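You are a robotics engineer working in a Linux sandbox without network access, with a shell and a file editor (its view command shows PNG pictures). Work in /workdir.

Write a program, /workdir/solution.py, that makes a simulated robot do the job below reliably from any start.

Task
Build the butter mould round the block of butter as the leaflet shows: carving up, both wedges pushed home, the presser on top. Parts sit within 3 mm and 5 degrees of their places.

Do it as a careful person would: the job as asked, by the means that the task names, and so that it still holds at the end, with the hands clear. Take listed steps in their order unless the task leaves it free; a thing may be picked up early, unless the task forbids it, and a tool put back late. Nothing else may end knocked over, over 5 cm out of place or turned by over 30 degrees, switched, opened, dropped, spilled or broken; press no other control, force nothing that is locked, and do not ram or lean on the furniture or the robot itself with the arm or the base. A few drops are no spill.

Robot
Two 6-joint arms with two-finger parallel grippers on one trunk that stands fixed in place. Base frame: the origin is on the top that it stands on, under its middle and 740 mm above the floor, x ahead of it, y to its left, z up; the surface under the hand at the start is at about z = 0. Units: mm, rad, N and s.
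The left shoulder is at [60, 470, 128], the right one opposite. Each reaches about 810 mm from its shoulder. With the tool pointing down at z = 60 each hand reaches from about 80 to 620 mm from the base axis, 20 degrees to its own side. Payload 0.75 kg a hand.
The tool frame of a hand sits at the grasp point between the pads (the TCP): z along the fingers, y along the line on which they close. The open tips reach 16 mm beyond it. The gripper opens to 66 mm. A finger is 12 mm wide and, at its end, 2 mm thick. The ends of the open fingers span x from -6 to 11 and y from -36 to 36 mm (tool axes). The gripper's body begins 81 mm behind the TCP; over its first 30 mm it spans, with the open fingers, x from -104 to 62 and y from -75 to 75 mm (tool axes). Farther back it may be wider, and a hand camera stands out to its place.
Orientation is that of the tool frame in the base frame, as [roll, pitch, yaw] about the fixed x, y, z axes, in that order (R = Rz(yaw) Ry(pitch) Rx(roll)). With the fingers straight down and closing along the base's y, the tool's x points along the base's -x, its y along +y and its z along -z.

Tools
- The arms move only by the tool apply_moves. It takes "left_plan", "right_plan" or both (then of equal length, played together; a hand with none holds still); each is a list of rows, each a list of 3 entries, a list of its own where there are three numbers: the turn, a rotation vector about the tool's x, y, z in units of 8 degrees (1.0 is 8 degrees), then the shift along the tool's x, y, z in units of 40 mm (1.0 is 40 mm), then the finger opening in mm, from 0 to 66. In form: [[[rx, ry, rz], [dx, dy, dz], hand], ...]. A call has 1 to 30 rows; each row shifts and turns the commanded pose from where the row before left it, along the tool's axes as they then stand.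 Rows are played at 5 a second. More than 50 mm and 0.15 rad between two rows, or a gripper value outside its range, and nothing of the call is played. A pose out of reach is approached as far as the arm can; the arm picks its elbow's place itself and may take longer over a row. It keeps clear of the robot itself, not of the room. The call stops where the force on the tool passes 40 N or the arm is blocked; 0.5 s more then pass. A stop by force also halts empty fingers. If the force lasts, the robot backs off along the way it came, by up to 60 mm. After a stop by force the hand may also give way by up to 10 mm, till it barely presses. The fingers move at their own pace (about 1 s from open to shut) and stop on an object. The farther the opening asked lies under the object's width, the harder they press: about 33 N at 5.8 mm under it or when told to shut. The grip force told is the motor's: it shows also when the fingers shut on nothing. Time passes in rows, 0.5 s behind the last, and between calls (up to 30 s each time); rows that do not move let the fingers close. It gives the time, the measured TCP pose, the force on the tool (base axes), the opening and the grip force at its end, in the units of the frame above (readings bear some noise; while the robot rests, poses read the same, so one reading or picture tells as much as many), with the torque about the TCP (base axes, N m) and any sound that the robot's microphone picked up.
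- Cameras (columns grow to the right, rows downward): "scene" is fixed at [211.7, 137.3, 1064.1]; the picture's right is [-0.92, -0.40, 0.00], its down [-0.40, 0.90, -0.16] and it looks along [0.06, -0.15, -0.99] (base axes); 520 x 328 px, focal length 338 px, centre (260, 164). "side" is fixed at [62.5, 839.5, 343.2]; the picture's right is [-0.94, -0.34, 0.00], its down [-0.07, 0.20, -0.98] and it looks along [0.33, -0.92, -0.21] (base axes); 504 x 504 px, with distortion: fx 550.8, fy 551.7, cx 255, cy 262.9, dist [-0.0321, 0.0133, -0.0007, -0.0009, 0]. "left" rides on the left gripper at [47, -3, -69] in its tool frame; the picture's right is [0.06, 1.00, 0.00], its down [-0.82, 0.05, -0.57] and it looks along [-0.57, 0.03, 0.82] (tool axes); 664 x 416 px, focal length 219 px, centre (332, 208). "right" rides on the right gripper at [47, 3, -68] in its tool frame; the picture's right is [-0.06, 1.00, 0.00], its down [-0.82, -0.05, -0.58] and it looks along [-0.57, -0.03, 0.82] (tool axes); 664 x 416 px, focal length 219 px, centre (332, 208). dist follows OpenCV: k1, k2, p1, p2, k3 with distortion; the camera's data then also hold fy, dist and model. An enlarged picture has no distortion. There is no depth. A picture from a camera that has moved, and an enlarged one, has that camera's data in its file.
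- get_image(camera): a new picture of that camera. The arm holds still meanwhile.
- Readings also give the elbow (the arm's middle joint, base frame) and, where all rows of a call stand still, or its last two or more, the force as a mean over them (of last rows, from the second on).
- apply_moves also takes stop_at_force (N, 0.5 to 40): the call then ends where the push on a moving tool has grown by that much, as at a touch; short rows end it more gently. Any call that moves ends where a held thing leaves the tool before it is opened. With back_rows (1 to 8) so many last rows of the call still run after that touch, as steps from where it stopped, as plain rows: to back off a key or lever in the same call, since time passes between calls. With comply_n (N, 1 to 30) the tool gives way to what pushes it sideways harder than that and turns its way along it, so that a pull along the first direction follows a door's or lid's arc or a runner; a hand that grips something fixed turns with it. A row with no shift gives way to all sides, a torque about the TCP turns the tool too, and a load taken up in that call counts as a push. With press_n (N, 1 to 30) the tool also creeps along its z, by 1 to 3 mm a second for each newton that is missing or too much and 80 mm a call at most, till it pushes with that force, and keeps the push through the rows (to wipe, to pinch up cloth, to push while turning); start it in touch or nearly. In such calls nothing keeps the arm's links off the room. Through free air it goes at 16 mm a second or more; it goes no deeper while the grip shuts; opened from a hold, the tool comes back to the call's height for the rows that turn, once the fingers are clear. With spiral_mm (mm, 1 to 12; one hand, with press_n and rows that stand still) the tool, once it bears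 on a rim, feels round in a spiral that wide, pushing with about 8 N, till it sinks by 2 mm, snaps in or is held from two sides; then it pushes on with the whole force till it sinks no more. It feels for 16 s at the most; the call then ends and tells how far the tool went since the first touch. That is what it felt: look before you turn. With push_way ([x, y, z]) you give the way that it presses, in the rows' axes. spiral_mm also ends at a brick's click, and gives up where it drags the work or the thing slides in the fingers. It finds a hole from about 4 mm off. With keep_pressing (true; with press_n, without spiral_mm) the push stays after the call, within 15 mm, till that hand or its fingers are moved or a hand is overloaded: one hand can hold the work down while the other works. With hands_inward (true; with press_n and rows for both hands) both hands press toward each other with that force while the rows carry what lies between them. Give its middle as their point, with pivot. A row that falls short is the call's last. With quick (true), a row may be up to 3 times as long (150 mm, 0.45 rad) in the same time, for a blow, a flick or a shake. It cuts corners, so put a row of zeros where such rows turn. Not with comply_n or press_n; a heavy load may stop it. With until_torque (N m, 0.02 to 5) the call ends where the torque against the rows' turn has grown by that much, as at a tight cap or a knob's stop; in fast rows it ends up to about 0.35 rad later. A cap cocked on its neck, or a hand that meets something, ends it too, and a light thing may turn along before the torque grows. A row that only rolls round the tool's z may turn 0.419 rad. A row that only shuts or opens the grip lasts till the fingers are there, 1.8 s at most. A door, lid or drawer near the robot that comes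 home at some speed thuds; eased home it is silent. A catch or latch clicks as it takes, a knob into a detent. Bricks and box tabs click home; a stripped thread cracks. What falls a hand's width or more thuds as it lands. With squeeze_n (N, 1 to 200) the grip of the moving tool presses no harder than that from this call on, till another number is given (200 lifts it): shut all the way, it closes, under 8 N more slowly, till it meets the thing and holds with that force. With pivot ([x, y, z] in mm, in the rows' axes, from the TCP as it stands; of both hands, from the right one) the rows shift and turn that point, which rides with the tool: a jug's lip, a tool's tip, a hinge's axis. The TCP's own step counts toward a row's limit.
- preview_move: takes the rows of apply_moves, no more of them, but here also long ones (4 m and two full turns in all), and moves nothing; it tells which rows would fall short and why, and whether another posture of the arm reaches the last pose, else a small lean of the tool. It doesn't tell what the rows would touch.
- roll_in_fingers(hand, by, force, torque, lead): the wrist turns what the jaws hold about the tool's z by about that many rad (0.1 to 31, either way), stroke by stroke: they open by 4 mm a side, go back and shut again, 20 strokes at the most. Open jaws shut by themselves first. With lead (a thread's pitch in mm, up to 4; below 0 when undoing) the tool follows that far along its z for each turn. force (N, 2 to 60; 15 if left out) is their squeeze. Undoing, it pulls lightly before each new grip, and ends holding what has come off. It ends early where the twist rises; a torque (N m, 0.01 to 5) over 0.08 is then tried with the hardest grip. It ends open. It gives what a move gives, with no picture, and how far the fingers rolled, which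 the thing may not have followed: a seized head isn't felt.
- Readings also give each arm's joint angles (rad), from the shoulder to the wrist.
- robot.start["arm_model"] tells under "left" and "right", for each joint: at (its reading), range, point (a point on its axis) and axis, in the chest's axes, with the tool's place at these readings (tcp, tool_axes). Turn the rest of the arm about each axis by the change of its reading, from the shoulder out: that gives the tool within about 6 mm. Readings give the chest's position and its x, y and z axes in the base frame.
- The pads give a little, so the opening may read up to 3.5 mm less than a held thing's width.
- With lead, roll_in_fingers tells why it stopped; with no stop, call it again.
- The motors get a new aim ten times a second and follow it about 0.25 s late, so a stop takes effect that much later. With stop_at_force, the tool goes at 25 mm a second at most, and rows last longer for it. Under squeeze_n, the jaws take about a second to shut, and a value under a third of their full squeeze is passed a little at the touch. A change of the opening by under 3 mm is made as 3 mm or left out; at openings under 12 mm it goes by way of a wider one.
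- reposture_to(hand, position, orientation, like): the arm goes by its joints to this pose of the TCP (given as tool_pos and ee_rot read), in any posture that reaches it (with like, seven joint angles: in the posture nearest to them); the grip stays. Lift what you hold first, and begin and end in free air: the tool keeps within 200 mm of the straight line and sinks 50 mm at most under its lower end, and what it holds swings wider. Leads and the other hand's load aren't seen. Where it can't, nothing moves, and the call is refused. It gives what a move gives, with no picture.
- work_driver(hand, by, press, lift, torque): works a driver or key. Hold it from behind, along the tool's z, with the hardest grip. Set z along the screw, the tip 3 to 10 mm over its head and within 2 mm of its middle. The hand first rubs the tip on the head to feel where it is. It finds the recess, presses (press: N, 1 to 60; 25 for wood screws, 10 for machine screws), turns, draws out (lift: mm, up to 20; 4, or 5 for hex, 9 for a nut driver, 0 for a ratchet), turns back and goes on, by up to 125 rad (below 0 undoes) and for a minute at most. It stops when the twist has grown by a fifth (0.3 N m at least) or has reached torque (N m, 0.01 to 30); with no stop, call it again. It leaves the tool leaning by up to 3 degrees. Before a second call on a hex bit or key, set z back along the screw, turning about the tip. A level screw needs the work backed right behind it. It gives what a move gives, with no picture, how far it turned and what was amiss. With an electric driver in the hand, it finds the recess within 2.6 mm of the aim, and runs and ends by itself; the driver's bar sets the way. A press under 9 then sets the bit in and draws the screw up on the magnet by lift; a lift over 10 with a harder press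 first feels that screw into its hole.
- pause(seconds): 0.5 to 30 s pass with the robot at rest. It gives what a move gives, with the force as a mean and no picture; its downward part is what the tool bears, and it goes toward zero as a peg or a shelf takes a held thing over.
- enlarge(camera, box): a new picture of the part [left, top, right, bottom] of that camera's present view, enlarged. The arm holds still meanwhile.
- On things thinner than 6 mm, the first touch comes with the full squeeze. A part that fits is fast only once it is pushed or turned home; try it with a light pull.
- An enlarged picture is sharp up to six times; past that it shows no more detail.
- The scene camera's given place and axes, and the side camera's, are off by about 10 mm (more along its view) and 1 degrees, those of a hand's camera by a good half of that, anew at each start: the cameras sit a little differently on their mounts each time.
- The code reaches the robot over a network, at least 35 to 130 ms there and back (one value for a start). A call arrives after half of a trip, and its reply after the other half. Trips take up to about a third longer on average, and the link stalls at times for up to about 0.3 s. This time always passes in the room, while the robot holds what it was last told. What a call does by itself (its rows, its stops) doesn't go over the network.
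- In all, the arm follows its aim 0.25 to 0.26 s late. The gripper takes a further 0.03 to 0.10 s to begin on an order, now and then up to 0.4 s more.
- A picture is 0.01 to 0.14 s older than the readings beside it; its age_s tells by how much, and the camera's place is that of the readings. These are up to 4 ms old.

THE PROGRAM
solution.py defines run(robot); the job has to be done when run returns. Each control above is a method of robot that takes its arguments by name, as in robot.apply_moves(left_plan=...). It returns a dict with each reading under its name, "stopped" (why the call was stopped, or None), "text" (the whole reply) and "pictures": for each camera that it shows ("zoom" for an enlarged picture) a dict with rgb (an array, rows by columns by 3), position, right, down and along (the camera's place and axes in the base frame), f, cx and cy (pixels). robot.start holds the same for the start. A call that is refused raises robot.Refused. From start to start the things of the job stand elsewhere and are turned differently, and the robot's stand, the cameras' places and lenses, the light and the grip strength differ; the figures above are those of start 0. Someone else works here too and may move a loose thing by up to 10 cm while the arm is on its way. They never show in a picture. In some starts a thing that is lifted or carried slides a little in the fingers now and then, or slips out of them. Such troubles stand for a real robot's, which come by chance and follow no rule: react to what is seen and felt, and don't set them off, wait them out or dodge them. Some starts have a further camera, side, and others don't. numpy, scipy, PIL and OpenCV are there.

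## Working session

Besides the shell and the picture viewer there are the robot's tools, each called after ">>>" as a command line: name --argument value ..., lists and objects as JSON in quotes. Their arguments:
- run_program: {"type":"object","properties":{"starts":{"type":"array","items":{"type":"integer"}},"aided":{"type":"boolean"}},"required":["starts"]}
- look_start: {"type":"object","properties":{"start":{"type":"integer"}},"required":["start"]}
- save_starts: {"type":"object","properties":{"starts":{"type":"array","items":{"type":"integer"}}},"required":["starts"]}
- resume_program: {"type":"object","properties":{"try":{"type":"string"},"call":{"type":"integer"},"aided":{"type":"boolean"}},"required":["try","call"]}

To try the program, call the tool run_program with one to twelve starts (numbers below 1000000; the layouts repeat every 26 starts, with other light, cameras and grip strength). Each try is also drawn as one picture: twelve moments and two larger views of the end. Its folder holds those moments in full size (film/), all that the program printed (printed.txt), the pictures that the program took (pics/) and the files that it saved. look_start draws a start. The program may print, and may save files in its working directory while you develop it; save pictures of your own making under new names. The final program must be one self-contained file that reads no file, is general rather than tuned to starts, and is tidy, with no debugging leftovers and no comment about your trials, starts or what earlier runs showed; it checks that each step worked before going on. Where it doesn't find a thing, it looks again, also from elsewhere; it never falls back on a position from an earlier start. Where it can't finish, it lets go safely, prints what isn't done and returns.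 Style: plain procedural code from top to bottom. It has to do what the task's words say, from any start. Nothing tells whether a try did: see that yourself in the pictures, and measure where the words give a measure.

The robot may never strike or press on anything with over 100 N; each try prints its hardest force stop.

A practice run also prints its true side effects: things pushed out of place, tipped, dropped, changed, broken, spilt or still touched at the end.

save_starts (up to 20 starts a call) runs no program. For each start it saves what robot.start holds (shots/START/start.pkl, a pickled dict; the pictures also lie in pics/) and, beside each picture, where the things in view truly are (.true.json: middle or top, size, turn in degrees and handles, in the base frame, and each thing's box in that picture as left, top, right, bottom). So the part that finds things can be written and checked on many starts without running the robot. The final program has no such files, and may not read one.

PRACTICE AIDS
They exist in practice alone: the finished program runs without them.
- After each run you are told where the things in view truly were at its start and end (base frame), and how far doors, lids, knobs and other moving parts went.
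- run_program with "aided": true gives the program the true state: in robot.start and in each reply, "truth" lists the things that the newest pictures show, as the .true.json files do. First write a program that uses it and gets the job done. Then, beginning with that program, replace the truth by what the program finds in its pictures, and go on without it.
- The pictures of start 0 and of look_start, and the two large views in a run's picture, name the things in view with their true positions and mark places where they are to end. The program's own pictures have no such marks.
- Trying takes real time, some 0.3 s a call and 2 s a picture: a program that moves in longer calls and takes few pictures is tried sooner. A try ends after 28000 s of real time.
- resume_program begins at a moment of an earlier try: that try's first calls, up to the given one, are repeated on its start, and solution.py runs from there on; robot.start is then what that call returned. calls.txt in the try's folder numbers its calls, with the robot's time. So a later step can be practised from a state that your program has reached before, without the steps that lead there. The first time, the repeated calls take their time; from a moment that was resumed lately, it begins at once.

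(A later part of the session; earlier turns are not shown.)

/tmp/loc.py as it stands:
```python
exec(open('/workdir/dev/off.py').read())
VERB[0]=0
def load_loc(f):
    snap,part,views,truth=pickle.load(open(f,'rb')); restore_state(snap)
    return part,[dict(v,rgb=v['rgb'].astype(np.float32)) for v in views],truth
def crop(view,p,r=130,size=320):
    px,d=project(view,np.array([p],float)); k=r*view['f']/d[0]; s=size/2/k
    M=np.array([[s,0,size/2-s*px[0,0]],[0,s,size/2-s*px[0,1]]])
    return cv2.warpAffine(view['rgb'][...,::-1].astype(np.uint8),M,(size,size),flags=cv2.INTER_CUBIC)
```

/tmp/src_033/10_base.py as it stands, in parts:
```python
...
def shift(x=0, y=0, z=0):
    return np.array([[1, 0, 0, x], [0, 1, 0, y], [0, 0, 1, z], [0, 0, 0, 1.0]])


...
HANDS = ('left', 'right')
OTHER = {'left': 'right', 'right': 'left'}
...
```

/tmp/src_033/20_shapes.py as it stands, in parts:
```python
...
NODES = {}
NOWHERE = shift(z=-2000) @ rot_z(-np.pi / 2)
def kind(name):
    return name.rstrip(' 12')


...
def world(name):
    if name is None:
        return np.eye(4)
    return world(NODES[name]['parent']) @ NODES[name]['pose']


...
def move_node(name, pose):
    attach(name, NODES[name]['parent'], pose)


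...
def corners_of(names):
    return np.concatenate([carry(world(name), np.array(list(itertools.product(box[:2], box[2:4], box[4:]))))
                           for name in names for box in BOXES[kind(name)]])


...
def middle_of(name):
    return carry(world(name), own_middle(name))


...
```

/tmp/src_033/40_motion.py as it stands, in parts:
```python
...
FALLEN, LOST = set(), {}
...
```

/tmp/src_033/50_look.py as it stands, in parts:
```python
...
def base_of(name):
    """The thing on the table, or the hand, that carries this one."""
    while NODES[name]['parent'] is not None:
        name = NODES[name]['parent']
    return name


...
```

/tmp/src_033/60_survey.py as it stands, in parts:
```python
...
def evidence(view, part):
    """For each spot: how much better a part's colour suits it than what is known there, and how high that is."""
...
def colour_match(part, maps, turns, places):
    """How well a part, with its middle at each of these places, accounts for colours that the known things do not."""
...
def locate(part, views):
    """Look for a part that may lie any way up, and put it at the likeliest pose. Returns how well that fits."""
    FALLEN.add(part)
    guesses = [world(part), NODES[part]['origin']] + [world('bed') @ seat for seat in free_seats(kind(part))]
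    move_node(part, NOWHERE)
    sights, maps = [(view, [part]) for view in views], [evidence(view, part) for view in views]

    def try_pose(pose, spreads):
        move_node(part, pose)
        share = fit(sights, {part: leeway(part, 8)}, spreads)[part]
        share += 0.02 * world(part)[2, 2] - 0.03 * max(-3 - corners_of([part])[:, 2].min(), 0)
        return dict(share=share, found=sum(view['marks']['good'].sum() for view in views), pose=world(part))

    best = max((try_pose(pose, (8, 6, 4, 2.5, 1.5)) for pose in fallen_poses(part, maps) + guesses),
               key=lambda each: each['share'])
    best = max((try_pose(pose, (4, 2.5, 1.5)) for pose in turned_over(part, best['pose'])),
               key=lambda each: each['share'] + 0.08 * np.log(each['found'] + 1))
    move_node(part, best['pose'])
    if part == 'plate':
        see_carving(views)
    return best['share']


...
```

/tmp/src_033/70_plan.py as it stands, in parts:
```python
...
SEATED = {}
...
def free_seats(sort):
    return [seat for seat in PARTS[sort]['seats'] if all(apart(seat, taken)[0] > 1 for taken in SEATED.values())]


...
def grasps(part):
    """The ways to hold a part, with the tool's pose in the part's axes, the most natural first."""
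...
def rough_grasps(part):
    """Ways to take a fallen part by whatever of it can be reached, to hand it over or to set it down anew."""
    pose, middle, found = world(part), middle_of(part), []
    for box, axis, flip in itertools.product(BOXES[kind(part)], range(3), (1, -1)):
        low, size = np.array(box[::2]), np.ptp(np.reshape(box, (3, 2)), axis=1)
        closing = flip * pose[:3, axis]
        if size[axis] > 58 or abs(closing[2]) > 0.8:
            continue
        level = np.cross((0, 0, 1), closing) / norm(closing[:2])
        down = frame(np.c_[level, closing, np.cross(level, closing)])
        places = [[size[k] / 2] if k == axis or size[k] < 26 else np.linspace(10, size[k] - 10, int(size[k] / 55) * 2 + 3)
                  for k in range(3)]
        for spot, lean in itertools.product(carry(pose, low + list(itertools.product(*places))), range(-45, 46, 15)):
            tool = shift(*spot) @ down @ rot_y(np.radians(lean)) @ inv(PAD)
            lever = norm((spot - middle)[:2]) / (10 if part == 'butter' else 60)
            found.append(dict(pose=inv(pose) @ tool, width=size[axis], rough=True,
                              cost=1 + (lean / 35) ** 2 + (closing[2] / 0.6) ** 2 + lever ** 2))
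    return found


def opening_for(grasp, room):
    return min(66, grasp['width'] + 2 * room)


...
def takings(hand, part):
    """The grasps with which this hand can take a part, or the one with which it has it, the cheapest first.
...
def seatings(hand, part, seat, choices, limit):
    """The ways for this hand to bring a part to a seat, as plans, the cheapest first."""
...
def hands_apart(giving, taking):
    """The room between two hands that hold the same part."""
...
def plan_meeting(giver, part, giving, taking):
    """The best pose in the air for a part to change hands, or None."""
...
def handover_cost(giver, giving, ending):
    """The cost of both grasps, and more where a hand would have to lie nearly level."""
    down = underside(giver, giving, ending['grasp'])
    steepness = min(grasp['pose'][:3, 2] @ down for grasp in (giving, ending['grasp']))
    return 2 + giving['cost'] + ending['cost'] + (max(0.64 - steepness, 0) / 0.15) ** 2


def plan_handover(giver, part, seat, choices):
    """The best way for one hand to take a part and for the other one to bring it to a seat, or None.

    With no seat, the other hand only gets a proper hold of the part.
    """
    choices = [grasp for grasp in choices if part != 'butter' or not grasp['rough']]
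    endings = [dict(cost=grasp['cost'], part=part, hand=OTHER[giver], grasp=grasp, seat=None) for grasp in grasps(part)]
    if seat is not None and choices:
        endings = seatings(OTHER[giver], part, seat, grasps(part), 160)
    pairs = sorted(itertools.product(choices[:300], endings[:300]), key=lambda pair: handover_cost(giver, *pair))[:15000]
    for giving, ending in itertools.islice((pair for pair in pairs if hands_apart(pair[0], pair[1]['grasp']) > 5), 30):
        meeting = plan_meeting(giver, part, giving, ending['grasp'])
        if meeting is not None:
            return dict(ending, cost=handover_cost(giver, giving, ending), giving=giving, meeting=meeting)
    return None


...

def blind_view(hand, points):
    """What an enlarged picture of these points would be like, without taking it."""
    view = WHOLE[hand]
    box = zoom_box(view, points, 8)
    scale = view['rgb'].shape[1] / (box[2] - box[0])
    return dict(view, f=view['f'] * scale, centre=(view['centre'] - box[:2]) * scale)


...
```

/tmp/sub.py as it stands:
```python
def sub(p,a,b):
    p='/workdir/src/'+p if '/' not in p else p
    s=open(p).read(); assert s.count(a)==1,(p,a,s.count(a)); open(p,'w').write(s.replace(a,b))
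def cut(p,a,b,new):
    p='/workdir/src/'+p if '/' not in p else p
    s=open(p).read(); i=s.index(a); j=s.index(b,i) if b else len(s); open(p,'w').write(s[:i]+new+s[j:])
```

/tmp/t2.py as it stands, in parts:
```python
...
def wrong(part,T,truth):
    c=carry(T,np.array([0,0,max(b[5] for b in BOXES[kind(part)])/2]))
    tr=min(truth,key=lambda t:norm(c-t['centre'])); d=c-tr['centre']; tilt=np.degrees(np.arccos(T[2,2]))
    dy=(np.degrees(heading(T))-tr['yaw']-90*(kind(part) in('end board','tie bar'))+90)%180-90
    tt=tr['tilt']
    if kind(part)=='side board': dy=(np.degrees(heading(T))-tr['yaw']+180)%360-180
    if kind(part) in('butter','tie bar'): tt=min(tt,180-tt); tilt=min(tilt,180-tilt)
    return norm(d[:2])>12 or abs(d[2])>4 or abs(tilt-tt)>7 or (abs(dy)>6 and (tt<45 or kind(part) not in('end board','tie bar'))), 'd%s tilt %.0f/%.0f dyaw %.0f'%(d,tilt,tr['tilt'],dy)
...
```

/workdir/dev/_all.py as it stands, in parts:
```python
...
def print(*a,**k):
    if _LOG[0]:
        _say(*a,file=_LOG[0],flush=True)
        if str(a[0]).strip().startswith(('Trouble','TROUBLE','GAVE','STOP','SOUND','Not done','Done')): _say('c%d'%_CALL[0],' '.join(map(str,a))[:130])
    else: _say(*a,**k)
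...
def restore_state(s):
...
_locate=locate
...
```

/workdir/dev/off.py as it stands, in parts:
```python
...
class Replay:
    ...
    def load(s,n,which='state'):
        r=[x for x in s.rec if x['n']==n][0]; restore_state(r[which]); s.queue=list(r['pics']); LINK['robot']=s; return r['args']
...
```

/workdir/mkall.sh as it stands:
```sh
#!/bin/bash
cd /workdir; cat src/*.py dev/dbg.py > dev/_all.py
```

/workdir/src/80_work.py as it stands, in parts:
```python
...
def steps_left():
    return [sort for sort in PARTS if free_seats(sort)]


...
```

```bash
cd /workdir; ./mkall.sh; cat > /tmp/t3.py <<'EOF'
exec(open('/tmp/t2.py').read().split('def one(f)')[0])
def one(f):
    part,views,truth=load_loc(f)
    if not truth: return None
    r=_locate(part,views); T=world(part); bad,txt=wrong(part,T,truth)
    move_node(part,NOWHERE); maps=[evidence(v,part) for v in views]; move_node(part,T)
    m=colour_match(part,maps,Rotation.from_matrix(T[None,:3,:3]),middle_of(part)[None])[0]
    return '%s %-24s %-12s n%d share %.2f match %.2f %s'%('BAD' if bad else 'ok ',f[14:-4],part,len(views),r,m,txt)
cv2.setNumThreads(1)
fs=sorted(f for a in sys.argv[1:] for f in glob.glob('/workdir/runs/%s/locate*.pkl'%a))
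print(len(fs))
res=[r for r in Pool(2).map(one,fs,1) if r]
open('/tmp/t3.txt','w').write('\n'.join(res))
EOF
cd /tmp; time OMP_NUM_THREADS=1 python3 t3.py '031*' '033*' '034*'; grep -c . t3.txt; grep BAD t3.txt | cut -c1-130; for p in butter plate 'side board'; do echo $p; grep ok t3.txt | grep "$p" | sed 's/.*match //' | cut -d' ' -f1 | sort -n | tr '\n' ' '; echo; done
```

```text
285
283
BAD 031_start106/locate071   plate        n3 share 0.64 match -0.08 d[ 29.7   2.5 -30.2] tilt 11/120 dyaw -0
BAD 031_start108/locate426   side board 2 n3 share 0.82 match 0.53 d[ 0.6 -5.  -1.5] tilt 98/90 dyaw 1
BAD 031_start109/locate071   plate        n3 share 0.72 match 0.17 d[-4.5  0.2 -6.6] tilt 10/13 dyaw 0
BAD 031_start111/locate288   side board 1 n3 share 0.67 match -0.12 d[ -66.3 -349.6   -1.9] tilt 1/34 dyaw -111
BAD 033_start131/locate108   butter       n3 share 0.73 match 0.18 d[-8.4  1.3 -7.1] tilt 0/0 dyaw 1
BAD 034_start112/locate179   butter       n3 share 0.87 match -0.37 d[  64.6 -464.4   16.6] tilt 2/0 dyaw -51
BAD 034_start112/locate203   butter       n4 share 0.77 match -0.12 d[  70.6 -464.5   24.5] tilt 4/0 dyaw -51
BAD 034_start112/locate249   butter       n3 share 0.87 match 0.30 d[-1.  -0.8  0.5] tilt 8/0 dyaw -0
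BAD 034_start112/locate273   butter       n4 share 0.56 match -0.13 d[  70.7 -463.6   17.4] tilt 3/0 dyaw -50
BAD 034_start112/locate320   butter       n3 share 0.87 match 0.29 d[-0.8 -0.5  0.3] tilt 8/0 dyaw -0
BAD 034_start113/locate205   butter       n3 share 0.82 match 0.32 d[-13.4  -2.5  -0.9] tilt 11/11 dyaw 0
BAD 034_start113/locate228   butter       n4 share 0.89 match 0.44 d[-12.8  -2.7   0.5] tilt 11/11 dyaw 1
BAD 034_start113/locate445   side board 2 n3 share 0.88 match 0.51 d[-12.6  -2.4   1. ] tilt 91/90 dyaw 0
BAD 034_start113/locate470   side board 2 n4 share 0.89 match 0.35 d[-12.2  -2.1   0.9] tilt 90/90 dyaw 0
BAD 034_start114/locate651   side board 1 n4 share 0.77 match 0.24 d[-12.3  10.5   5.8] tilt 72/108 dyaw -180
BAD 034_start116/locate1003  side board 1 n4 share 0.48 match 0.03 d[ 28.   -2.8 -51.9] tilt 90/90 dyaw -0
BAD 034_start116/locate1018  side board 1 n3 share 0.57 match 0.04 d[ 26.3  -6.9 -68.5] tilt 92/90 dyaw -4
BAD 034_start116/locate1042  side board 1 n4 share 0.32 match 0.03 d[ 29.9   2.8 -59.5] tilt 87/90 dyaw -1
BAD 034_start116/locate1057  side board 1 n3 share 0.64 match 0.06 d[ 26.4 -22.6 -61.6] tilt 88/90 dyaw 179
BAD 034_start116/locate1079  side board 1 n4 share 0.46 match 0.03 d[ 28.6  -3.2 -67.3] tilt 91/90 dyaw -1
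BAD 034_start116/locate1104  side board 1 n3 share 0.53 match 0.07 d[ 25.7  -4.9 -68.5] tilt 85/90 dyaw -4
BAD 034_start116/locate1126  side board 1 n4 share 0.46 match -0.10 d[-31.5 -66.5   0.6] tilt 2/0 dyaw -0
BAD 034_start116/locate1141  side board 1 n3 share 0.70 match 0.06 d[ 27.3  -0.1 -65.2] tilt 91/90 dyaw 178
BAD 034_start116/locate1163  side board 1 n4 share 0.47 match 0.05 d[ 27.2  -2.4 -59.6] tilt 85/90 dyaw -2
BAD 034_start116/locate1178  side board 1 n3 share 0.62 match 0.03 d[ 28.7  -5.1 -69.6] tilt 92/90 dyaw -4
BAD 034_start116/locate1200  side board 1 n4 share 0.45 match 0.01 d[ 26.6  -1.1 -42.6] tilt 87/90 dyaw -1
BAD 034_start116/locate1215  side board 1 n3 share 0.56 match 0.05 d[ 26.5  -1.5 -66.8] tilt 96/90 dyaw 0
BAD 034_start116/locate1237  side board 1 n4 share 0.39 match 0.02 d[ 25.9 -22.4 -67.4] tilt 89/90 dyaw 179
BAD 034_start116/locate1253  side board 1 n3 share 0.66 match -0.06 d[-29.3 -65.   -0.5] tilt 4/0 dyaw -180
BAD 034_start116/locate1275  side board 1 n4 share 0.58 match 0.03 d[ 29.1   2.  -62.7] tilt 90/90 dyaw 180
BAD 034_start116/locate1308  side board 1 n3 share 0.52 match 0.07 d[ 25.8  -2.8 -67.7] tilt 83/90 dyaw -3
BAD 034_start116/locate1330  side board 1 n4 share 0.44 match 0.02 d[ 30.4   5.9 -62. ] tilt 90/90 dyaw 180
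BAD 034_start116/locate1345  side board 1 n3 share 0.65 match -0.09 d[-30.3 -66.3  -1.3] tilt 4/0 dyaw -180
BAD 034_start116/locate1367  side board 1 n4 share 0.40 match 0.04 d[ 23.9  -1.  -70.3] tilt 89/90 dyaw 0
BAD 034_start116/locate1382  side board 1 n3 share 0.73 match 0.04 d[ 27.3  -1.7 -53.8] tilt 86/90 dyaw -1
BAD 034_start116/locate1404  side board 1 n4 share 0.31 match 0.04 d[ 27.   -3.9 -61.6] tilt 87/90 dyaw -4
BAD 034_start116/locate1419  side board 1 n3 share 0.58 match 0.05 d[ 26.9  -4.2 -63.7] tilt 90/90 dyaw -2
BAD 034_start116/locate1441  side board 1 n4 share 0.32 match 0.04 d[ 24.2 -11.  -66.8] tilt 90/90 dyaw -7
BAD 034_start116/locate1457  side board 1 n3 share 0.67 match -0.06 d[-29.2 -65.   -1.3] tilt 4/0 dyaw -180
BAD 034_start116/locate1480  side board 1 n4 share 0.51 match 0.04 d[ 27.9   2.1 -65.6] tilt 88/90 dyaw 0
BAD 034_start116/locate1495  side board 1 n3 share 0.63 match 0.08 d[ 26.   -5.5 -59. ] tilt 89/90 dyaw -4
BAD 034_start116/locate1517  side board 1 n4 share 0.41 match 0.03 d[ 25.5  -6.9 -64.2] tilt 94/90 dyaw -4
BAD 034_start116/locate1542  side board 1 n3 share 0.54 match 0.07 d[ 25.6  -8.6 -62.8] tilt 90/90 dyaw -4
BAD 034_start116/locate1564  side board 1 n4 share 0.42 match 0.02 d[ 27.2  -3.3 -48.1] tilt 86/90 dyaw -2
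BAD 034_start116/locate1579  side board 1 n3 share 0.63 match 0.06 d[ 26.5   0.4 -67.2] tilt 91/90 dyaw -2
BAD 034_start116/locate1601  side board 1 n4 share 0.34 match 0.04 d[ 26.2  -5.  -67.8] tilt 90/90 dyaw -4
BAD 034_start116/locate1616  side board 1 n3 share 0.64 match 0.05 d[ 26.   -5.6 -65.6] tilt 87/90 dyaw -4
BAD 034_start116/locate1638  side board 1 n4 share 0.30 match 0.02 d[ 24.3  -0.4 -72.8] tilt 90/90 dyaw 179
BAD 034_start116/locate1653  side board 1 n3 share 0.55 match 0.05 d[ 27.1  -5.6 -66.7] tilt 89/90 dyaw -1
BAD 034_start116/locate1675  side board 1 n4 share 0.42 match 0.02 d[ 26.4 -10.2 -64.6] tilt 96/90 dyaw -5
BAD 034_start116/locate1690  side board 1 n3 share 0.70 match -0.06 d[-29.1 -65.2  -1.4] tilt 4/0 dyaw -180
BAD 034_start116/locate1714  side board 1 n4 share 0.33 match 0.03 d[ 30.8  10.2 -69.9] tilt 87/90 dyaw -2
BAD 034_start116/locate1729  side board 1 n3 share 0.66 match 0.07 d[ 27.9  -2.3 -58.2] tilt 90/90 dyaw -1
BAD 034_start116/locate1751  side board 1 n4 share 0.51 match 0.03 d[ 28.1  -2.1 -51.4] tilt 90/90 dyaw -0
BAD 034_start116/locate176   butter       n3 share 0.78 match 0.20 d[  5.7 -21.9  34.5] tilt 90/90 dyaw -1
BAD 034_start116/locate1776  side board 1 n3 share 0.65 match 0.06 d[ 27.1  -3.2 -56.7] tilt 89/90 dyaw -1
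BAD 034_start116/locate1798  side board 1 n4 share 0.39 match 0.06 d[ 26.2  -5.9 -66.5] tilt 85/90 dyaw -4
BAD 034_start116/locate1813  side board 1 n3 share 0.69 match -0.09 d[-30.6 -66.5  -1.5] tilt 4/0 dyaw -0
BAD 034_start116/locate1835  side board 1 n4 share 0.47 match 0.02 d[ 45.5   9.  -66. ] tilt 88/90 dyaw -180
BAD 034_start116/locate1850  side board 1 n3 share 0.72 match 0.04 d[ 28.1  -3.8 -67.6] tilt 89/90 dyaw -2
BAD 034_start116/locate1872  side board 1 n4 share 0.49 match 0.06 d[ 27.3  -3.8 -61.4] tilt 86/90 dyaw -3
BAD 034_start116/locate1887  side board 1 n3 share 0.47 match 0.05 d[ 26.6  -1.3 -65.2] tilt 90/90 dyaw -0
BAD 034_start116/locate1909  side board 1 n4 share 0.57 match 0.02 d[ 29.1  -3.2 -72.2] tilt 92/90 dyaw -1
BAD 034_start116/locate1942  side board 1 n3 share 0.64 match 0.06 d[ 26.3 -19.9 -63.8] tilt 88/90 dyaw 179
BAD 034_start116/locate1964  side board 1 n4 share 0.46 match 0.02 d[ 29.3  -3.2 -66.2] tilt 91/90 dyaw -1
BAD 034_start116/locate1979  side board 1 n3 share 0.68 match -0.10 d[-30.2 -66.4  -1.3] tilt 4/0 dyaw 180
BAD 034_start116/locate2002  side board 1 n4 share 0.48 match 0.03 d[ 28.5  -3.  -57.2] tilt 87/90 dyaw 179
BAD 034_start116/locate2017  side board 1 n3 share 0.69 match 0.05 d[ 26.3  -5.6 -56.8] tilt 86/90 dyaw -4
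BAD 034_start116/locate2039  side board 1 n4 share 0.45 match 0.04 d[ 29.5  -1.1 -56.7] tilt 86/90 dyaw 178
BAD 034_start116/locate2054  side board 1 n3 share 0.50 match 0.04 d[ 23.1 -26.5 -65. ] tilt 93/90 dyaw 177
BAD 034_start116/locate2076  side board 1 n4 share 0.49 match 0.03 d[ 27.2  -0.2 -69.3] tilt 88/90 dyaw 1
BAD 034_start116/locate2092  side board 1 n3 share 0.58 match 0.01 d[ 43.2 -24.2 -65.6] tilt 89/90 dyaw -0
BAD 034_start116/locate2115  side board 1 n4 share 0.43 match 0.02 d[ 46.2   6.  -69.4] tilt 88/90 dyaw -179
BAD 034_start116/locate2130  side board 1 n3 share 0.61 match 0.07 d[ 25.1  -4.9 -56.9] tilt 89/90 dyaw -4
BAD 034_start116/locate2152  side board 1 n4 share 0.45 match 0.04 d[ 28.1 -22.5 -58.7] tilt 90/90 dyaw 179
BAD 034_start116/locate2177  side board 1 n3 share 0.64 match 0.07 d[ 27.3  -2.1 -64.6] tilt 86/90 dyaw -1
BAD 034_start116/locate2199  side board 1 n4 share 0.49 match 0.04 d[ 28.9   2.2 -71.2] tilt 89/90 dyaw 180
BAD 034_start116/locate2214  side board 1 n3 share 0.64 match -0.10 d[-30.5 -66.4  -2.3] tilt 4/0 dyaw -0
BAD 034_start116/locate2237  side board 1 n4 share 0.54 match 0.05 d[ 28.1   1.6 -61.4] tilt 88/90 dyaw -179
BAD 034_start116/locate2252  side board 1 n3 share 0.72 match 0.05 d[ 26.1  -6.  -55.4] tilt 87/90 dyaw -4
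BAD 034_start116/locate2274  side board 1 n4 share 0.44 match 0.03 d[ 26.7 -16.5 -66. ] tilt 90/90 dyaw 179
BAD 034_start116/locate2289  side board 1 n3 share 0.52 match 0.04 d[ 22.1 -28.5 -68.4] tilt 89/90 dyaw 175
BAD 034_start116/locate2311  side board 1 n4 share 0.43 match 0.02 d[ 30.1  -3.  -73.9] tilt 93/90 dyaw -2
BAD 034_start116/locate2326  side board 1 n3 share 0.61 match -0.06 d[-29.9 -65.3  -3.2] tilt 5/0 dyaw 0
BAD 034_start116/locate2350  side board 1 n4 share 0.58 match 0.02 d[ 45.7   6.8 -67.7] tilt 87/90 dyaw -179
BAD 034_start116/locate2365  side board 1 n3 share 0.57 match 0.06 d[ 22.6  -3.6 -56.6] tilt 86/90 dyaw 1
BAD 034_start116/locate2387  side board 1 n4 share 0.38 match 0.02 d[ 29.7  -4.2 -61.6] tilt 90/90 dyaw -1
BAD 034_start116/locate2413  side board 1 n3 share 0.69 match 0.07 d[ 27.5  -4.2 -60.5] tilt 88/90 dyaw -2
BAD 034_start116/locate2435  side board 1 n4 share 0.48 match 0.02 d[ 29.   -4.6 -59.6] tilt 89/90 dyaw 180
BAD 034_start116/locate2450  side board 1 n3 share 0.69 match -0.09 d[-30.3 -66.6  -1.4] tilt 4/0 dyaw 180
BAD 034_start116/locate2472  side board 1 n4 share 0.40 match 0.03 d[ 27.1  -5.4 -64.4] tilt 93/90 dyaw -3
BAD 034_start116/locate2487  side board 1 n3 share 0.61 match 0.04 d[ 24.1 -25.3 -67.1] tilt 91/90 dyaw 176
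BAD 034_start116/locate2509  side board 1 n4 share 0.56 match 0.03 d[ 29.7  -0.4 -63.3] tilt 90/90 dyaw 180
BAD 034_start116/locate2542  side board 1 n3 share 0.59 match 0.07 d[ 27.6  -3.3 -64.9] tilt 87/90 dyaw -2
BAD 034_start116/locate2564  side board 1 n4 share 0.48 match 0.03 d[ 28.6  -3.2 -58.9] tilt 90/90 dyaw 180
BAD 034_start116/locate2579  side board 1 n3 share 0.68 match 0.06 d[ 27.   -0.3 -67.5] tilt 91/90 dyaw -2
BAD 034_start116/locate2601  side board 1 n4 share 0.39 match 0.02 d[ 23.7  -8.8 -61.7] tilt 90/90 dyaw 180
BAD 034_start116/locate2616  side board 1 n3 share 0.71 match 0.05 d[ 26.2  -5.1 -65.6] tilt 85/90 dyaw -4
BAD 034_start116/locate2638  side board 1 n4 share 0.44 match 0.02 d[ 26.5  -3.1 -42.9] tilt 87/90 dyaw -2
BAD 034_start116/locate2653  side board 1 n3 share 0.50 match 0.05 d[ 25.9  -9.  -66.3] tilt 89/90 dyaw -4
BAD 034_start116/locate2675  side board 1 n4 share 0.47 match 0.04 d[ 26.9  -8.  -60.5] tilt 87/90 dyaw -4
BAD 034_start116/locate2690  side board 1 n3 share 0.67 match -0.06 d[-29.5 -65.4  -1.8] tilt 4/0 dyaw 0
BAD 034_start116/locate2714  side board 1 n4 share 0.39 match 0.03 d[ 27.  -18.6 -62.7] tilt 88/90 dyaw 180
BAD 034_start116/locate2729  side board 1 n3 share 0.65 match 0.07 d[ 28.   -2.3 -62.2] tilt 91/90 dyaw -1
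BAD 034_start116/locate2751  side board 1 n4 share 0.35 match 0.01 d[ 44.3 -23.3 -58.1] tilt 90/90 dyaw -0
BAD 034_start116/locate2776  side board 1 n3 share 0.58 match 0.07 d[ 26.7   2.1 -63.6] tilt 84/90 dyaw 1
BAD 034_start116/locate2798  side board 1 n4 share 0.37 match 0.04 d[ 24.   -9.7 -69.2] tilt 89/90 dyaw -6
BAD 034_start116/locate2813  side board 1 n3 share 0.70 match 0.06 d[ 27.1  -0.2 -67. ] tilt 91/90 dyaw -2
BAD 034_start116/locate2835  side board 1 n4 share 0.38 match 0.04 d[ 25.4   7.6 -61.8] tilt 90/90 dyaw -0
BAD 034_start116/locate2850  side board 1 n3 share 0.65 match 0.01 d[ 43.7 -21.2 -67.1] tilt 89/90 dyaw -1
BAD 034_start116/locate2872  side board 1 n4 share 0.52 match 0.04 d[ 29.2   0.5 -61.6] tilt 89/90 dyaw -180
BAD 034_start116/locate2887  side board 1 n3 share 0.61 match 0.04 d[ 26.1 -20.4 -67.2] tilt 90/90 dyaw -180
BAD 034_start116/locate2909  side board 1 n4 share 0.39 match 0.02 d[ 24.8  -1.7 -62.3] tilt 89/90 dyaw 0
BAD 034_start116/locate2924  side board 1 n3 share 0.65 match -0.06 d[-29.6 -65.5  -1.7] tilt 4/0 dyaw 0
BAD 034_start116/locate2947  side board 1 n4 share 0.33 match 0.05 d[ 28.4  -5.  -62.6] tilt 86/90 dyaw -6
BAD 034_start116/locate2962  side board 1 n3 share 0.67 match 0.06 d[ 27.8  -2.2 -63.8] tilt 90/90 dyaw -1
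BAD 034_start116/locate2984  side board 1 n4 share 0.50 match 0.04 d[ 27.1  -2.2 -49.2] tilt 90/90 dyaw -0
BAD 034_start116/locate636   side board 1 n3 share 0.59 match 0.08 d[ 26.1  -8.3 -62.5] tilt 89/90 dyaw -4
BAD 034_start116/locate658   side board 1 n4 share 0.44 match 0.02 d[ 25.1 -14.9 -63.6] tilt 90/90 dyaw 180
BAD 034_start116/locate673   side board 1 n3 share 0.70 match 0.05 d[ 27.5  -0.4 -65.6] tilt 91/90 dyaw 178
BAD 034_start116/locate695   side board 1 n4 share 0.49 match 0.04 d[ 25.8   0.3 -68.2] tilt 90/90 dyaw -0
BAD 034_start116/locate710   side board 1 n3 share 0.57 match 0.05 d[ 24.5 -24.1 -71.2] tilt 90/90 dyaw 176
BAD 034_start116/locate732   side board 1 n4 share 0.43 match 0.01 d[ 33.3   2.3 -62. ] tilt 89/90 dyaw 1
BAD 034_start116/locate747   side board 1 n3 share 0.52 match 0.05 d[ 23.3 -27.2 -67.7] tilt 90/90 dyaw 176
BAD 034_start116/locate769   side board 1 n4 share 0.39 match 0.04 d[ 27.2  -8.6 -67.1] tilt 87/90 dyaw -5
BAD 034_start116/locate784   side board 1 n3 share 0.53 match -0.06 d[-29.3 -65.4  -0.5] tilt 4/0 dyaw -180
BAD 034_start116/locate808   side board 1 n4 share 0.40 match 0.04 d[ 22.4 -11.  -65. ] tilt 93/90 dyaw -180
BAD 034_start116/locate823   side board 1 n3 share 0.62 match 0.06 d[ 26.2 -22.4 -61.7] tilt 88/90 dyaw 178
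BAD 034_start116/locate845   side board 1 n4 share 0.43 match 0.03 d[ 25.  -20.8 -64.3] tilt 91/90 dyaw -180
BAD 034_start116/locate870   side board 1 n3 share 0.62 match 0.06 d[ 26.4 -19.5 -57.5] tilt 89/90 dyaw 180
BAD 034_start116/locate892   side board 1 n4 share 0.39 match 0.03 d[ 43.6   0.9 -68.4] tilt 87/90 dyaw -179
BAD 034_start116/locate907   side board 1 n3 share 0.69 match 0.06 d[ 27.7  -0.2 -65.4] tilt 91/90 dyaw 178
BAD 034_start116/locate929   side board 1 n4 share 0.53 match 0.03 d[ 19.6 -19.6 -30.3] tilt 90/90 dyaw -180
BAD 034_start116/locate944   side board 1 n3 share 0.68 match 0.05 d[ 26.7  -5.6 -60.4] tilt 86/90 dyaw -4
BAD 034_start116/locate966   side board 1 n4 share 0.39 match 0.03 d[ 30.4  -0.5 -71.4] tilt 91/90 dyaw -1
BAD 034_start116/locate981   side board 1 n3 share 0.48 match -0.31 d[-161.1  193.1  -21.8] tilt 3/90 dyaw 93
butter
0.23 0.26 0.26 0.27 0.28 0.28 0.30 0.31 0.32 0.32 0.33 0.33 0.35 0.35 0.35 0.36 0.36 0.37 0.37 0.37 0.39 0.39 0.44 0.44 0.45 0.45 0.45 0.45 0.45 0.47 0.47 0.47 0.48 0.49 0.50 
plate
0.09 0.23 0.23 0.24 0.25 0.25 0.30 0.30 0.30 0.32 0.34 0.34 0.35 0.37 0.38 0.44 0.45 0.45 0.46 0.46 0.47 0.47 0.47 0.48 0.48 0.49 0.49 0.49 0.49 0.51 0.52 0.54 0.55 0.65 
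side board
-0.02 -0.01 -0.01 -0.01 -0.01 -0.01 -0.01 -0.00 0.00 0.01 0.01 0.03 0.05 0.05 0.06 0.08 0.10 0.10 0.11 0.11 0.11 0.13 0.16 0.17 0.18 0.19 0.20 0.20 0.20 0.20 0.21 0.21 0.25 0.25 0.26 0.27 0.28 0.28 0.28 0.29 0.30 0.30 0.30 0.32 0.32 0.32 0.32 0.32 0.32 0.32 0.33 0.33 0.33 0.33 0.36 0.36 0.37 0.42 0.42 0.42 0.42 0.42 0.42 0.43 0.43 0.43 0.43 0.43 0.43 0.44 0.48 0.49 0.52 0.52 0.52 0.54 0.55 0.61 
real	7m38.494s
user	14m27.834s
sys	0m23.777s
```

```bash
cd /workdir; ls runs/034_start116/locate*.pkl | sort -V | tail -n +9 | xargs rm; ls runs/034_start116/*.pkl | head -30 | xargs -n1 basename | tr '\n' ' '; echo; grep -E 'PLAN|LOCATE|Trouble' runs/034_start114/log.txt | cut -c1-200 | sed -n 1,30p; ls runs/034_start114/state*
```

```text
locate071.pkl locate095.pkl locate176.pkl locate203.pkl locate291.pkl locate315.pkl locate374.pkl locate399.pkl looks.pkl route205.pkl route216.pkl route227.pkl state028.pkl state042.pkl state095.pkl state1079.pkl state1281.pkl state133.pkl state148.pkl state1517.pkl state1751.pkl state1915.pkl state203.pkl state205.pkl state215.pkl state2152.pkl state216.pkl state226.pkl state227.pkl state237.pkl 
PLAN c28 plate left 1.7 at[30.  0.  8.] z[-0.2  0.  -1. ] x[-1.   0.   0.2] 1s
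Trouble: the plate slipped out of the left hand
LOCATE c74 plate 0.94 3 [273.3 179.9   6.1] yaw -62 tilt 3 z -3..15 4s TRUTH [275.0, 184.0, 8.0] -62.0 0 [0.0, 15.0]
LOCATE c100 plate 1.00 4 [273.3 180.4   7.5] yaw -62 tilt 0 z -0..15 7s TRUTH [275.0, 184.0, 8.0] -62.0 0 [0.0, 15.0]
PLAN c100 plate left 2.1 at[-42.   0.   8.] z[ 0.2  0.  -1. ] x[-1.   0.  -0.2] 1s
PLAN c134 butter left 0.2 at[ 0. -0. 33.] z[-0. -0. -1.] x[1. 0. 0.] 14s
Trouble: the butter slipped out of the left hand
LOCATE c178 butter 0.99 3 [303.4 171.3  22.5] yaw -103 tilt 0 z 0..45 10s TRUTH [305.0, 175.0, 22.0] 77.0 0 [0.0, 44.0]
LOCATE c201 butter 1.01 4 [303.3 171.3  22.7] yaw 77 tilt 1 z 0..45 14s TRUTH [305.0, 175.0, 22.0] 77.0 0 [0.0, 44.0]
PLAN c201 butter left 0.2 at[ 0. -0. 33.] z[-0.  0. -1.] x[-1.  0.  0.] 21s
PLAN c252 side board 1 left 0.6 at[ 0.  0. 72.] z[-0.  0. -1.] x[-1.  0. -0.] 5s
Trouble: the side board slipped out of the left hand
LOCATE c299 side board 1 0.87 3 [407.  67.  44.] yaw -137 tilt 109 z -2..94 11s TRUTH [409.0, 70.0, 44.0] -137.0 108 [-6.0, 93.0] TRUTH [479.0, 269.0, 61.0] -83.0 0 [8.0, 113.0]
LOCATE c321 side board 1 0.79 4 [406.8  67.2  44. ] yaw -137 tilt 108 z -1..94 8s TRUTH [409.0, 70.0, 44.0] -137.0 108 [-6.0, 93.0] TRUTH [479.0, 269.0, 61.0] -83.0 0 [8.0, 113.0]
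PLAN c327 none for {'side board 1'} 0s
Trouble: neither hand can take the side board
LOCATE c354 side board 1 0.87 3 [406.3  67.2  43.9] yaw -137 tilt 108 z -1..93 7s TRUTH [409.0, 70.0, 44.0] -137.0 108 [-6.0, 93.0] TRUTH [479.0, 269.0, 61.0] -83.0 0 [8.0, 113.0]
LOCATE c376 side board 1 0.79 4 [406.4  67.1  43.9] yaw -137 tilt 108 z -1..93 7s TRUTH [409.0, 70.0, 44.0] -137.0 108 [-6.0, 93.0] TRUTH [479.0, 269.0, 61.0] -83.0 0 [8.0, 113.0]
PLAN c382 none for {'side board 1'} 0s
Trouble: neither hand can take the side board
LOCATE c409 side board 1 0.88 3 [406.9  67.2  43.9] yaw -137 tilt 108 z -1..93 5s TRUTH [409.0, 70.0, 44.0] -137.0 108 [-6.0, 93.0] TRUTH [479.0, 269.0, 61.0] -83.0 0 [8.0, 113.0]
LOCATE c431 side board 1 0.80 4 [406.8  67.4  43.8] yaw -137 tilt 108 z -1..93 11s TRUTH [409.0, 70.0, 44.0] -137.0 108 [-6.0, 93.0] TRUTH [479.0, 269.0, 61.0] -83.0 0 [8.0, 113.0]
PLAN c437 none for {'side board 1'} 0s
Trouble: neither hand can take the side board
LOCATE c464 side board 1 0.86 3 [406.7  67.2  43.9] yaw -137 tilt 108 z -1..93 6s TRUTH [409.0, 70.0, 44.0] -137.0 108 [-6.0, 93.0] TRUTH [479.0, 269.0, 61.0] -83.0 0 [8.0, 113.0]
LOCATE c486 side board 1 0.80 4 [406.7  67.1  44. ] yaw -137 tilt 108 z -1..93 6s TRUTH [409.0, 70.0, 44.0] -137.0 108 [-6.0, 93.0] TRUTH [479.0, 269.0, 61.0] -83.0 0 [8.0, 113.0]
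PLAN c492 none for {'side board 1'} 0s
Trouble: neither hand can take the side board
LOCATE c519 side board 1 0.88 3 [406.7  67.1  44. ] yaw -137 tilt 108 z -1..93 5s TRUTH [409.0, 70.0, 44.0] -137.0 108 [-6.0, 93.0] TRUTH [479.0, 269.0, 61.0] -83.0 0 [8.0, 113.0]
LOCATE c541 side board 1 0.82 4 [406.8  67.2  43.9] yaw -137 tilt 108 z -1..93 8s TRUTH [409.0, 70.0, 44.0] -137.0 108 [-6.0, 93.0] TRUTH [479.0, 269.0, 61.0] -83.0 0 [8.0, 113.0]
runs/034_start114/state028.pkl
runs/034_start114/state046.pkl
runs/034_start114/state100.pkl
runs/034_start114/state1002.pkl
runs/034_start114/state134.pkl
runs/034_start114/state149.pkl
runs/034_start114/state201.pkl
runs/034_start114/state252.pkl
runs/034_start114/state270.pkl
runs/034_start114/state327.pkl
runs/034_start114/state382.pkl
runs/034_start114/state437.pkl
runs/034_start114/state492.pkl
runs/034_start114/state547.pkl
runs/034_start114/state602.pkl
runs/034_start114/state657.pkl
runs/034_start114/state712.pkl
runs/034_start114/state767.pkl
runs/034_start114/state783.pkl
runs/034_start114/state837.pkl
runs/034_start114/state892.pkl
runs/034_start114/state947.pkl
```

```bash
cd /workdir; grep -E 'PLAN|LOCATE|Trouble' runs/034_start105/log.txt | cut -c1-190 | sed -n 1,40p | tail -22; ls runs/034_start105/state* | xargs -n1 basename | tr '\n' ' '
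```

```text
PLAN c204 butter left 0.2 at[ 0. -0. 33.] z[ 0. -0. -1.] x[1. 0. 0.] 27s
PLAN c249 side board 1 left 0.5 at[ 0.  0. 72.] z[ 0. -0. -1.] x[1. 0. 0.] 5s
Trouble: the side board slipped out of the left hand
LOCATE c290 side board 1 0.94 3 [456.6 258.1   6.1] yaw -126 tilt 90 z -0..12 4s TRUTH [463.0, 256.0, 6.0] -126.0 90 [0.0, 12.0] TRUTH [432.0, 401.0, 61.0] -110.0 0 [8.0, 113.0]
LOCATE c312 side board 1 0.81 4 [457.  257.8   5.4] yaw -126 tilt 90 z -1..12 11s TRUTH [463.0, 256.0, 6.0] -126.0 90 [0.0, 12.0] TRUTH [432.0, 401.0, 61.0] -110.0 0 [8.0, 113.0]
PLAN c318 none for {'side board 1'} 0s
Trouble: neither hand can take the side board
LOCATE c345 side board 1 0.94 3 [456.3 258.2   6.2] yaw -126 tilt 90 z -0..12 6s TRUTH [463.0, 256.0, 6.0] -126.0 90 [0.0, 12.0] TRUTH [432.0, 401.0, 61.0] -110.0 0 [8.0, 113.0]
LOCATE c367 side board 1 0.85 4 [456.4 258.3   6.6] yaw -126 tilt 90 z 0..13 10s TRUTH [463.0, 256.0, 6.0] -126.0 90 [0.0, 12.0] TRUTH [432.0, 401.0, 61.0] -110.0 0 [8.0, 113.0]
PLAN c373 side board 1 right 7.7 at[ 0.  0. 72.] z[ 0. -0. -1.] x[1. 0. 0.] FROM at[-80.  -0.  95.] z[-0.  1. -0.] x[0. 0. 1.] [200.0 0.0 110.0|-0.0 -68.7 166.4] 1s
PLAN c391 side board 1 right 2.0 at[ 0.  0. 72.] z[ 0. -0. -1.] x[1. 0. 0.] FROM at[-80.  -0.  97.] z[ 0.8  0.6 -0.3] x[0.3 0.2 0.9] [200.0 90.0 110.0|23.7 55.1 -111.0] 0s
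PLAN c407 side board 1 left 5.0 at[44.  0. 72.] z[-0.8 -0.  -0.6] x[ 0.6  0.  -0.8] FROM at[ 1. -0. 71.] z[ 0. -0. -1.] x[1. 0. 0.] [200.0 -90.0 110.0|0.0 0.0 90.0] 2s
PLAN c426 side board 1 right 2.1 at[ 0.  0. 72.] z[ 0.2 -0.  -1. ] x[1.  0.  0.2] FROM at[43. -0. 70.] z[-0.8 -0.  -0.6] x[ 0.6 -0.  -0.8] [200.0 0.0 110.0|0.0 0.0 30.0] 1s
PLAN c445 side board 1 left 4.3 at[44.  0. 72.] z[-0.6 -0.  -0.8] x[ 0.8  0.  -0.6] FROM at[ 1.  0. 69.] z[ 0.2  0.  -1. ] x[1.  0.  0.2] [200.0 0.0 110.0|0.0 0.0 90.0] 2s
PLAN c466 side board 1 right 2.3 at[-22.   0.  72.] z[ 0.2 -0.  -1. ] x[1.  0.  0.2] FROM at[43. -0. 72.] z[-0.7 -0.  -0.8] x[ 0.8 -0.  -0.7] [200.0 0.0 110.0|0.0 0.0 30.0] 1s
PLAN c484 side board 1 left 3.5 at[22.  0. 72.] z[-0.6 -0.  -0.8] x[ 0.8  0.  -0.6] FROM at[-22.  -0.  68.] z[ 0.2 -0.  -1. ] x[1.  0.  0.2] [200.0 0.0 110.0|0.0 0.0 90.0] 1s
PLAN c503 side board 1 right 2.6 at[-22.   0.  72.] z[ 0.3 -0.  -0.9] x[0.9 0.  0.3] FROM at[22. -0. 72.] z[-0.6 -0.  -0.8] x[ 0.8  0.  -0.6] [200.0 0.0 110.0|0.0 0.0 30.0] 0s
PLAN c523 side board 1 left 3.3 at[ 0.  0. 72.] z[-0.6 -0.  -0.8] x[ 0.8  0.  -0.6] FROM at[-20.   0.  72.] z[ 0.3  0.  -0.9] x[ 0.9 -0.   0.3] [200.0 0.0 110.0|0.0 0.0 30.0] 2s
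PLAN c545 side board 1 right 3.0 at[-22.   0.  72.] z[ 0.5 -0.  -0.9] x[0.9 0.  0.5] FROM at[-0. -0. 70.] z[-0.7 -0.  -0.8] x[ 0.8 -0.  -0.7] [200.0 0.0 110.0|0.0 0.0 60.0] 1s
PLAN c567 side board 1 left 2.7 at[ 0.  0. 72.] z[-0.5 -0.  -0.9] x[ 0.9  0.  -0.5] FROM at[-22.  -0.  72.] z[ 0.5  0.  -0.9] x[ 0.9 -0.   0.5] [200.0 0.0 110.0|0.0 0.0 60.0] 1s
Trouble: no clear way for the right hand
PLAN c604 side board 1 right 3.5 at[-22.   0.  72.] z[ 0.6 -0.  -0.8] x[0.8 0.  0.6] FROM at[-1.  0. 70.] z[-0.5  0.  -0.9] x[ 0.9  0.  -0.5] [200.0 0.0 110.0|0.0 0.0 60.0] 1s
state028.pkl state047.pkl state100.pkl state137.pkl state152.pkl state204.pkl state249.pkl state262.pkl state318.pkl state373.pkl state391.pkl state407.pkl state426.pkl state445.pkl state466.pkl state484.pkl state503.pkl state523.pkl state545.pkl state567.pkl state587.pkl state604.pkl 
```

```bash
cd /workdir; cat > /tmp/e1.py <<'EOF'
exec(open('/tmp/sub.py').read())
cut('70_plan.py','def plan_handover(','def blind_view(','''def plan_handover(giver, part, choices, endings):
    """The best way for one hand to take a part and for the other one to get one of these holds of it, or None."""
    choices = [grasp for grasp in choices if part != 'butter' or not grasp['rough']]
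    pairs = sorted(itertools.product(choices[:300], endings[:300]), key=lambda pair: handover_cost(giver, *pair))
    roomy = (pair for pair in pairs[:15000] if hands_apart(pair[0], pair[1]['grasp']) > 5)
    for giving, ending in itertools.islice(roomy, 30):
        meeting = plan_meeting(giver, part, giving, ending['grasp'])
        if meeting is not None:
            return dict(ending, cost=handover_cost(giver, giving, ending), giving=giving, meeting=meeting)
    return None


def plan_regrasp(giver, part, seats, choices):
    """A handover that ends at no seat yet: if it can be, with a hold that lets the giver take the part back for one."""
    holds = [dict(cost=grasp['cost'], part=part, hand=OTHER[giver], grasp=grasp, seat=None) for grasp in grasps(part)]
    finals = [plan['grasp'] for seat in seats for plan in seatings(giver, part, seat, grasps(part), 20)]
    useful = [hold for hold in holds if any(hands_apart(hold['grasp'], final) > 10 for final in finals)]
    return plan_handover(giver, part, choices, useful) or plan_handover(giver, part, choices, holds)


def plan_carry(parts, seats):
    """The best way to bring one of these parts to the hardest of these seats, with one hand or with both."""
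    choices = [(hand, part, takings(hand, part)) for hand in HANDS for part in parts]
    choices, best = [choice for choice in choices if choice[2]], []
    for seat in seats:
        plans = [plan for hand, part, found in choices for plan in seatings(hand, part, seat, found, 1)]
        if not plans or min(plan['cost'] for plan in plans) > 5:
            plans += [plan_handover(hand, part, found, seatings(OTHER[hand], part, seat, grasps(part), 160))
                      for hand, part, found in choices]
        best.append(cheapest(plans))
    if any(best):
        return max(filter(None, best), key=lambda plan: plan['cost'])
    return cheapest(plan_regrasp(hand, part, seats, found) for hand, part, found in choices)


''')
sub('70_plan.py','''def opening_for(''','''def cheapest(plans):
    return min(filter(None, plans), key=lambda plan: plan['cost'], default=None)


def opening_for(''')
sub('70_plan.py','abs(closing[2]) > 0.8:','abs(closing[2]) > 0.95:')
sub('70_plan.py','range(-45, 46, 15)):\n            tool','range(-75, 76, 15)):\n            tool')
sub('60_survey.py','''    move_node(part, best['pose'])
    if part == 'plate':''','''    move_node(part, best['pose'])
    move_node(part, shift(z=max(-corners_of([part])[:, 2].min(), 0)) @ world(part))
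    if part == 'plate':''')
sub('60_survey.py','''        share += 0.02 * world(part)[2, 2] - 0.03 * max(-3 - corners_of([part])[:, 2].min(), 0)
''','''        share += 0.02 * world(part)[2, 2] - 0.03 * max(-3 - corners_of([part])[:, 2].min(), 0)
        turn = Rotation.from_matrix(world(part)[None, :3, :3])
        share += 2 * min(colour_match(part, maps, turn, middle_of(part)[None])[0], 0)
''')
EOF
python3 /tmp/e1.py; ./mkall.sh; cat > /tmp/p1.py <<'EOF'
exec(open('/workdir/dev/off.py').read())
VERB[0]=0
for a in sys.argv[1:]:
    run,c=a.split(':')
    restore_state(pickle.load(open(f'/workdir/runs/{run}/state{int(c):03d}.pkl','rb')))
    sort=steps_left()[0]
    parts = [name for name in NODES if kind(name) == sort and name not in SEATED]
    first = [name for name in parts if base_of(name) in HANDS + ('bed',)] or FALLEN.intersection(parts) or parts
    print(a,first,[(h,len(takings(h,p))) for h in HANDS for p in first])
    p=plan_carry(first,free_seats(sort)); print('   seat',p and p['seat'] is not None)
EOF
python3 /tmp/p1.py 034_start105:318 034_start105:391 034_start105:407 034_start105:426 034_start105:445 034_start114:327
```

```text
034_start105:318 {'side board 1'} [('left', 0), ('right', 0)]
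PLAN c0 none for {'side board 1'} 0s
   seat None
034_start105:391 ['side board 1'] [('left', 1), ('right', 0)]
PLAN c0 side board 1 right 10.0 at[44.  0. 72.] z[-0.5  0.  -0.9] x[-0.9  0.   0.5] FROM at[-80.  -0.  97.] z[ 0.8  0.6 -0.3] x[0.3 0.2 0.9] [200.0 0.0 170.0|-13.3 51.9 -55.8] 6s
   seat False
034_start105:407 ['side board 1'] [('left', 0), ('right', 1)]
PLAN c0 side board 1 left 5.0 at[44.  0. 72.] z[-0.8 -0.  -0.6] x[ 0.6  0.  -0.8] FROM at[ 1. -0. 71.] z[ 0. -0. -1.] x[1. 0. 0.] [200.0 -90.0 110.0|0.0 0.0 90.0] 1s
   seat False
034_start105:426 ['side board 1'] [('left', 1), ('right', 0)]
PLAN c0 side board 1 right 3.5 at[-22.   0.  72.] z[ 0.6 -0.  -0.8] x[0.8 0.  0.6] FROM at[43. -0. 70.] z[-0.8 -0.  -0.6] x[ 0.6 -0.  -0.8] [200.0 0.0 110.0|0.0 0.0 60.0] 6s
   seat False
034_start105:445 ['side board 1'] [('left', 0), ('right', 1)]
PLAN c0 side board 1 left 4.3 at[44.  0. 72.] z[-0.6 -0.  -0.8] x[ 0.8  0.  -0.6] FROM at[ 1.  0. 69.] z[ 0.2  0.  -1. ] x[1.  0.  0.2] [200.0 0.0 110.0|0.0 0.0 90.0] 1s
   seat False
034_start114:327 {'side board 1'} [('left', 0), ('right', 0)]
PLAN c0 none for {'side board 1'} 0s
   seat None
```

```bash
cd /workdir; cat > /tmp/v1.py <<'EOF'
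exec(open('/tmp/loc.py').read())
part,views,truth=load_loc('/workdir/runs/034_start114/locate321.pkl')
cv2.imwrite('/workdir/m.png',np.hstack([crop(v,(409,70,44),170,380) for v in views]))
EOF
python3 /tmp/v1.py
```

```text
(no output)
```

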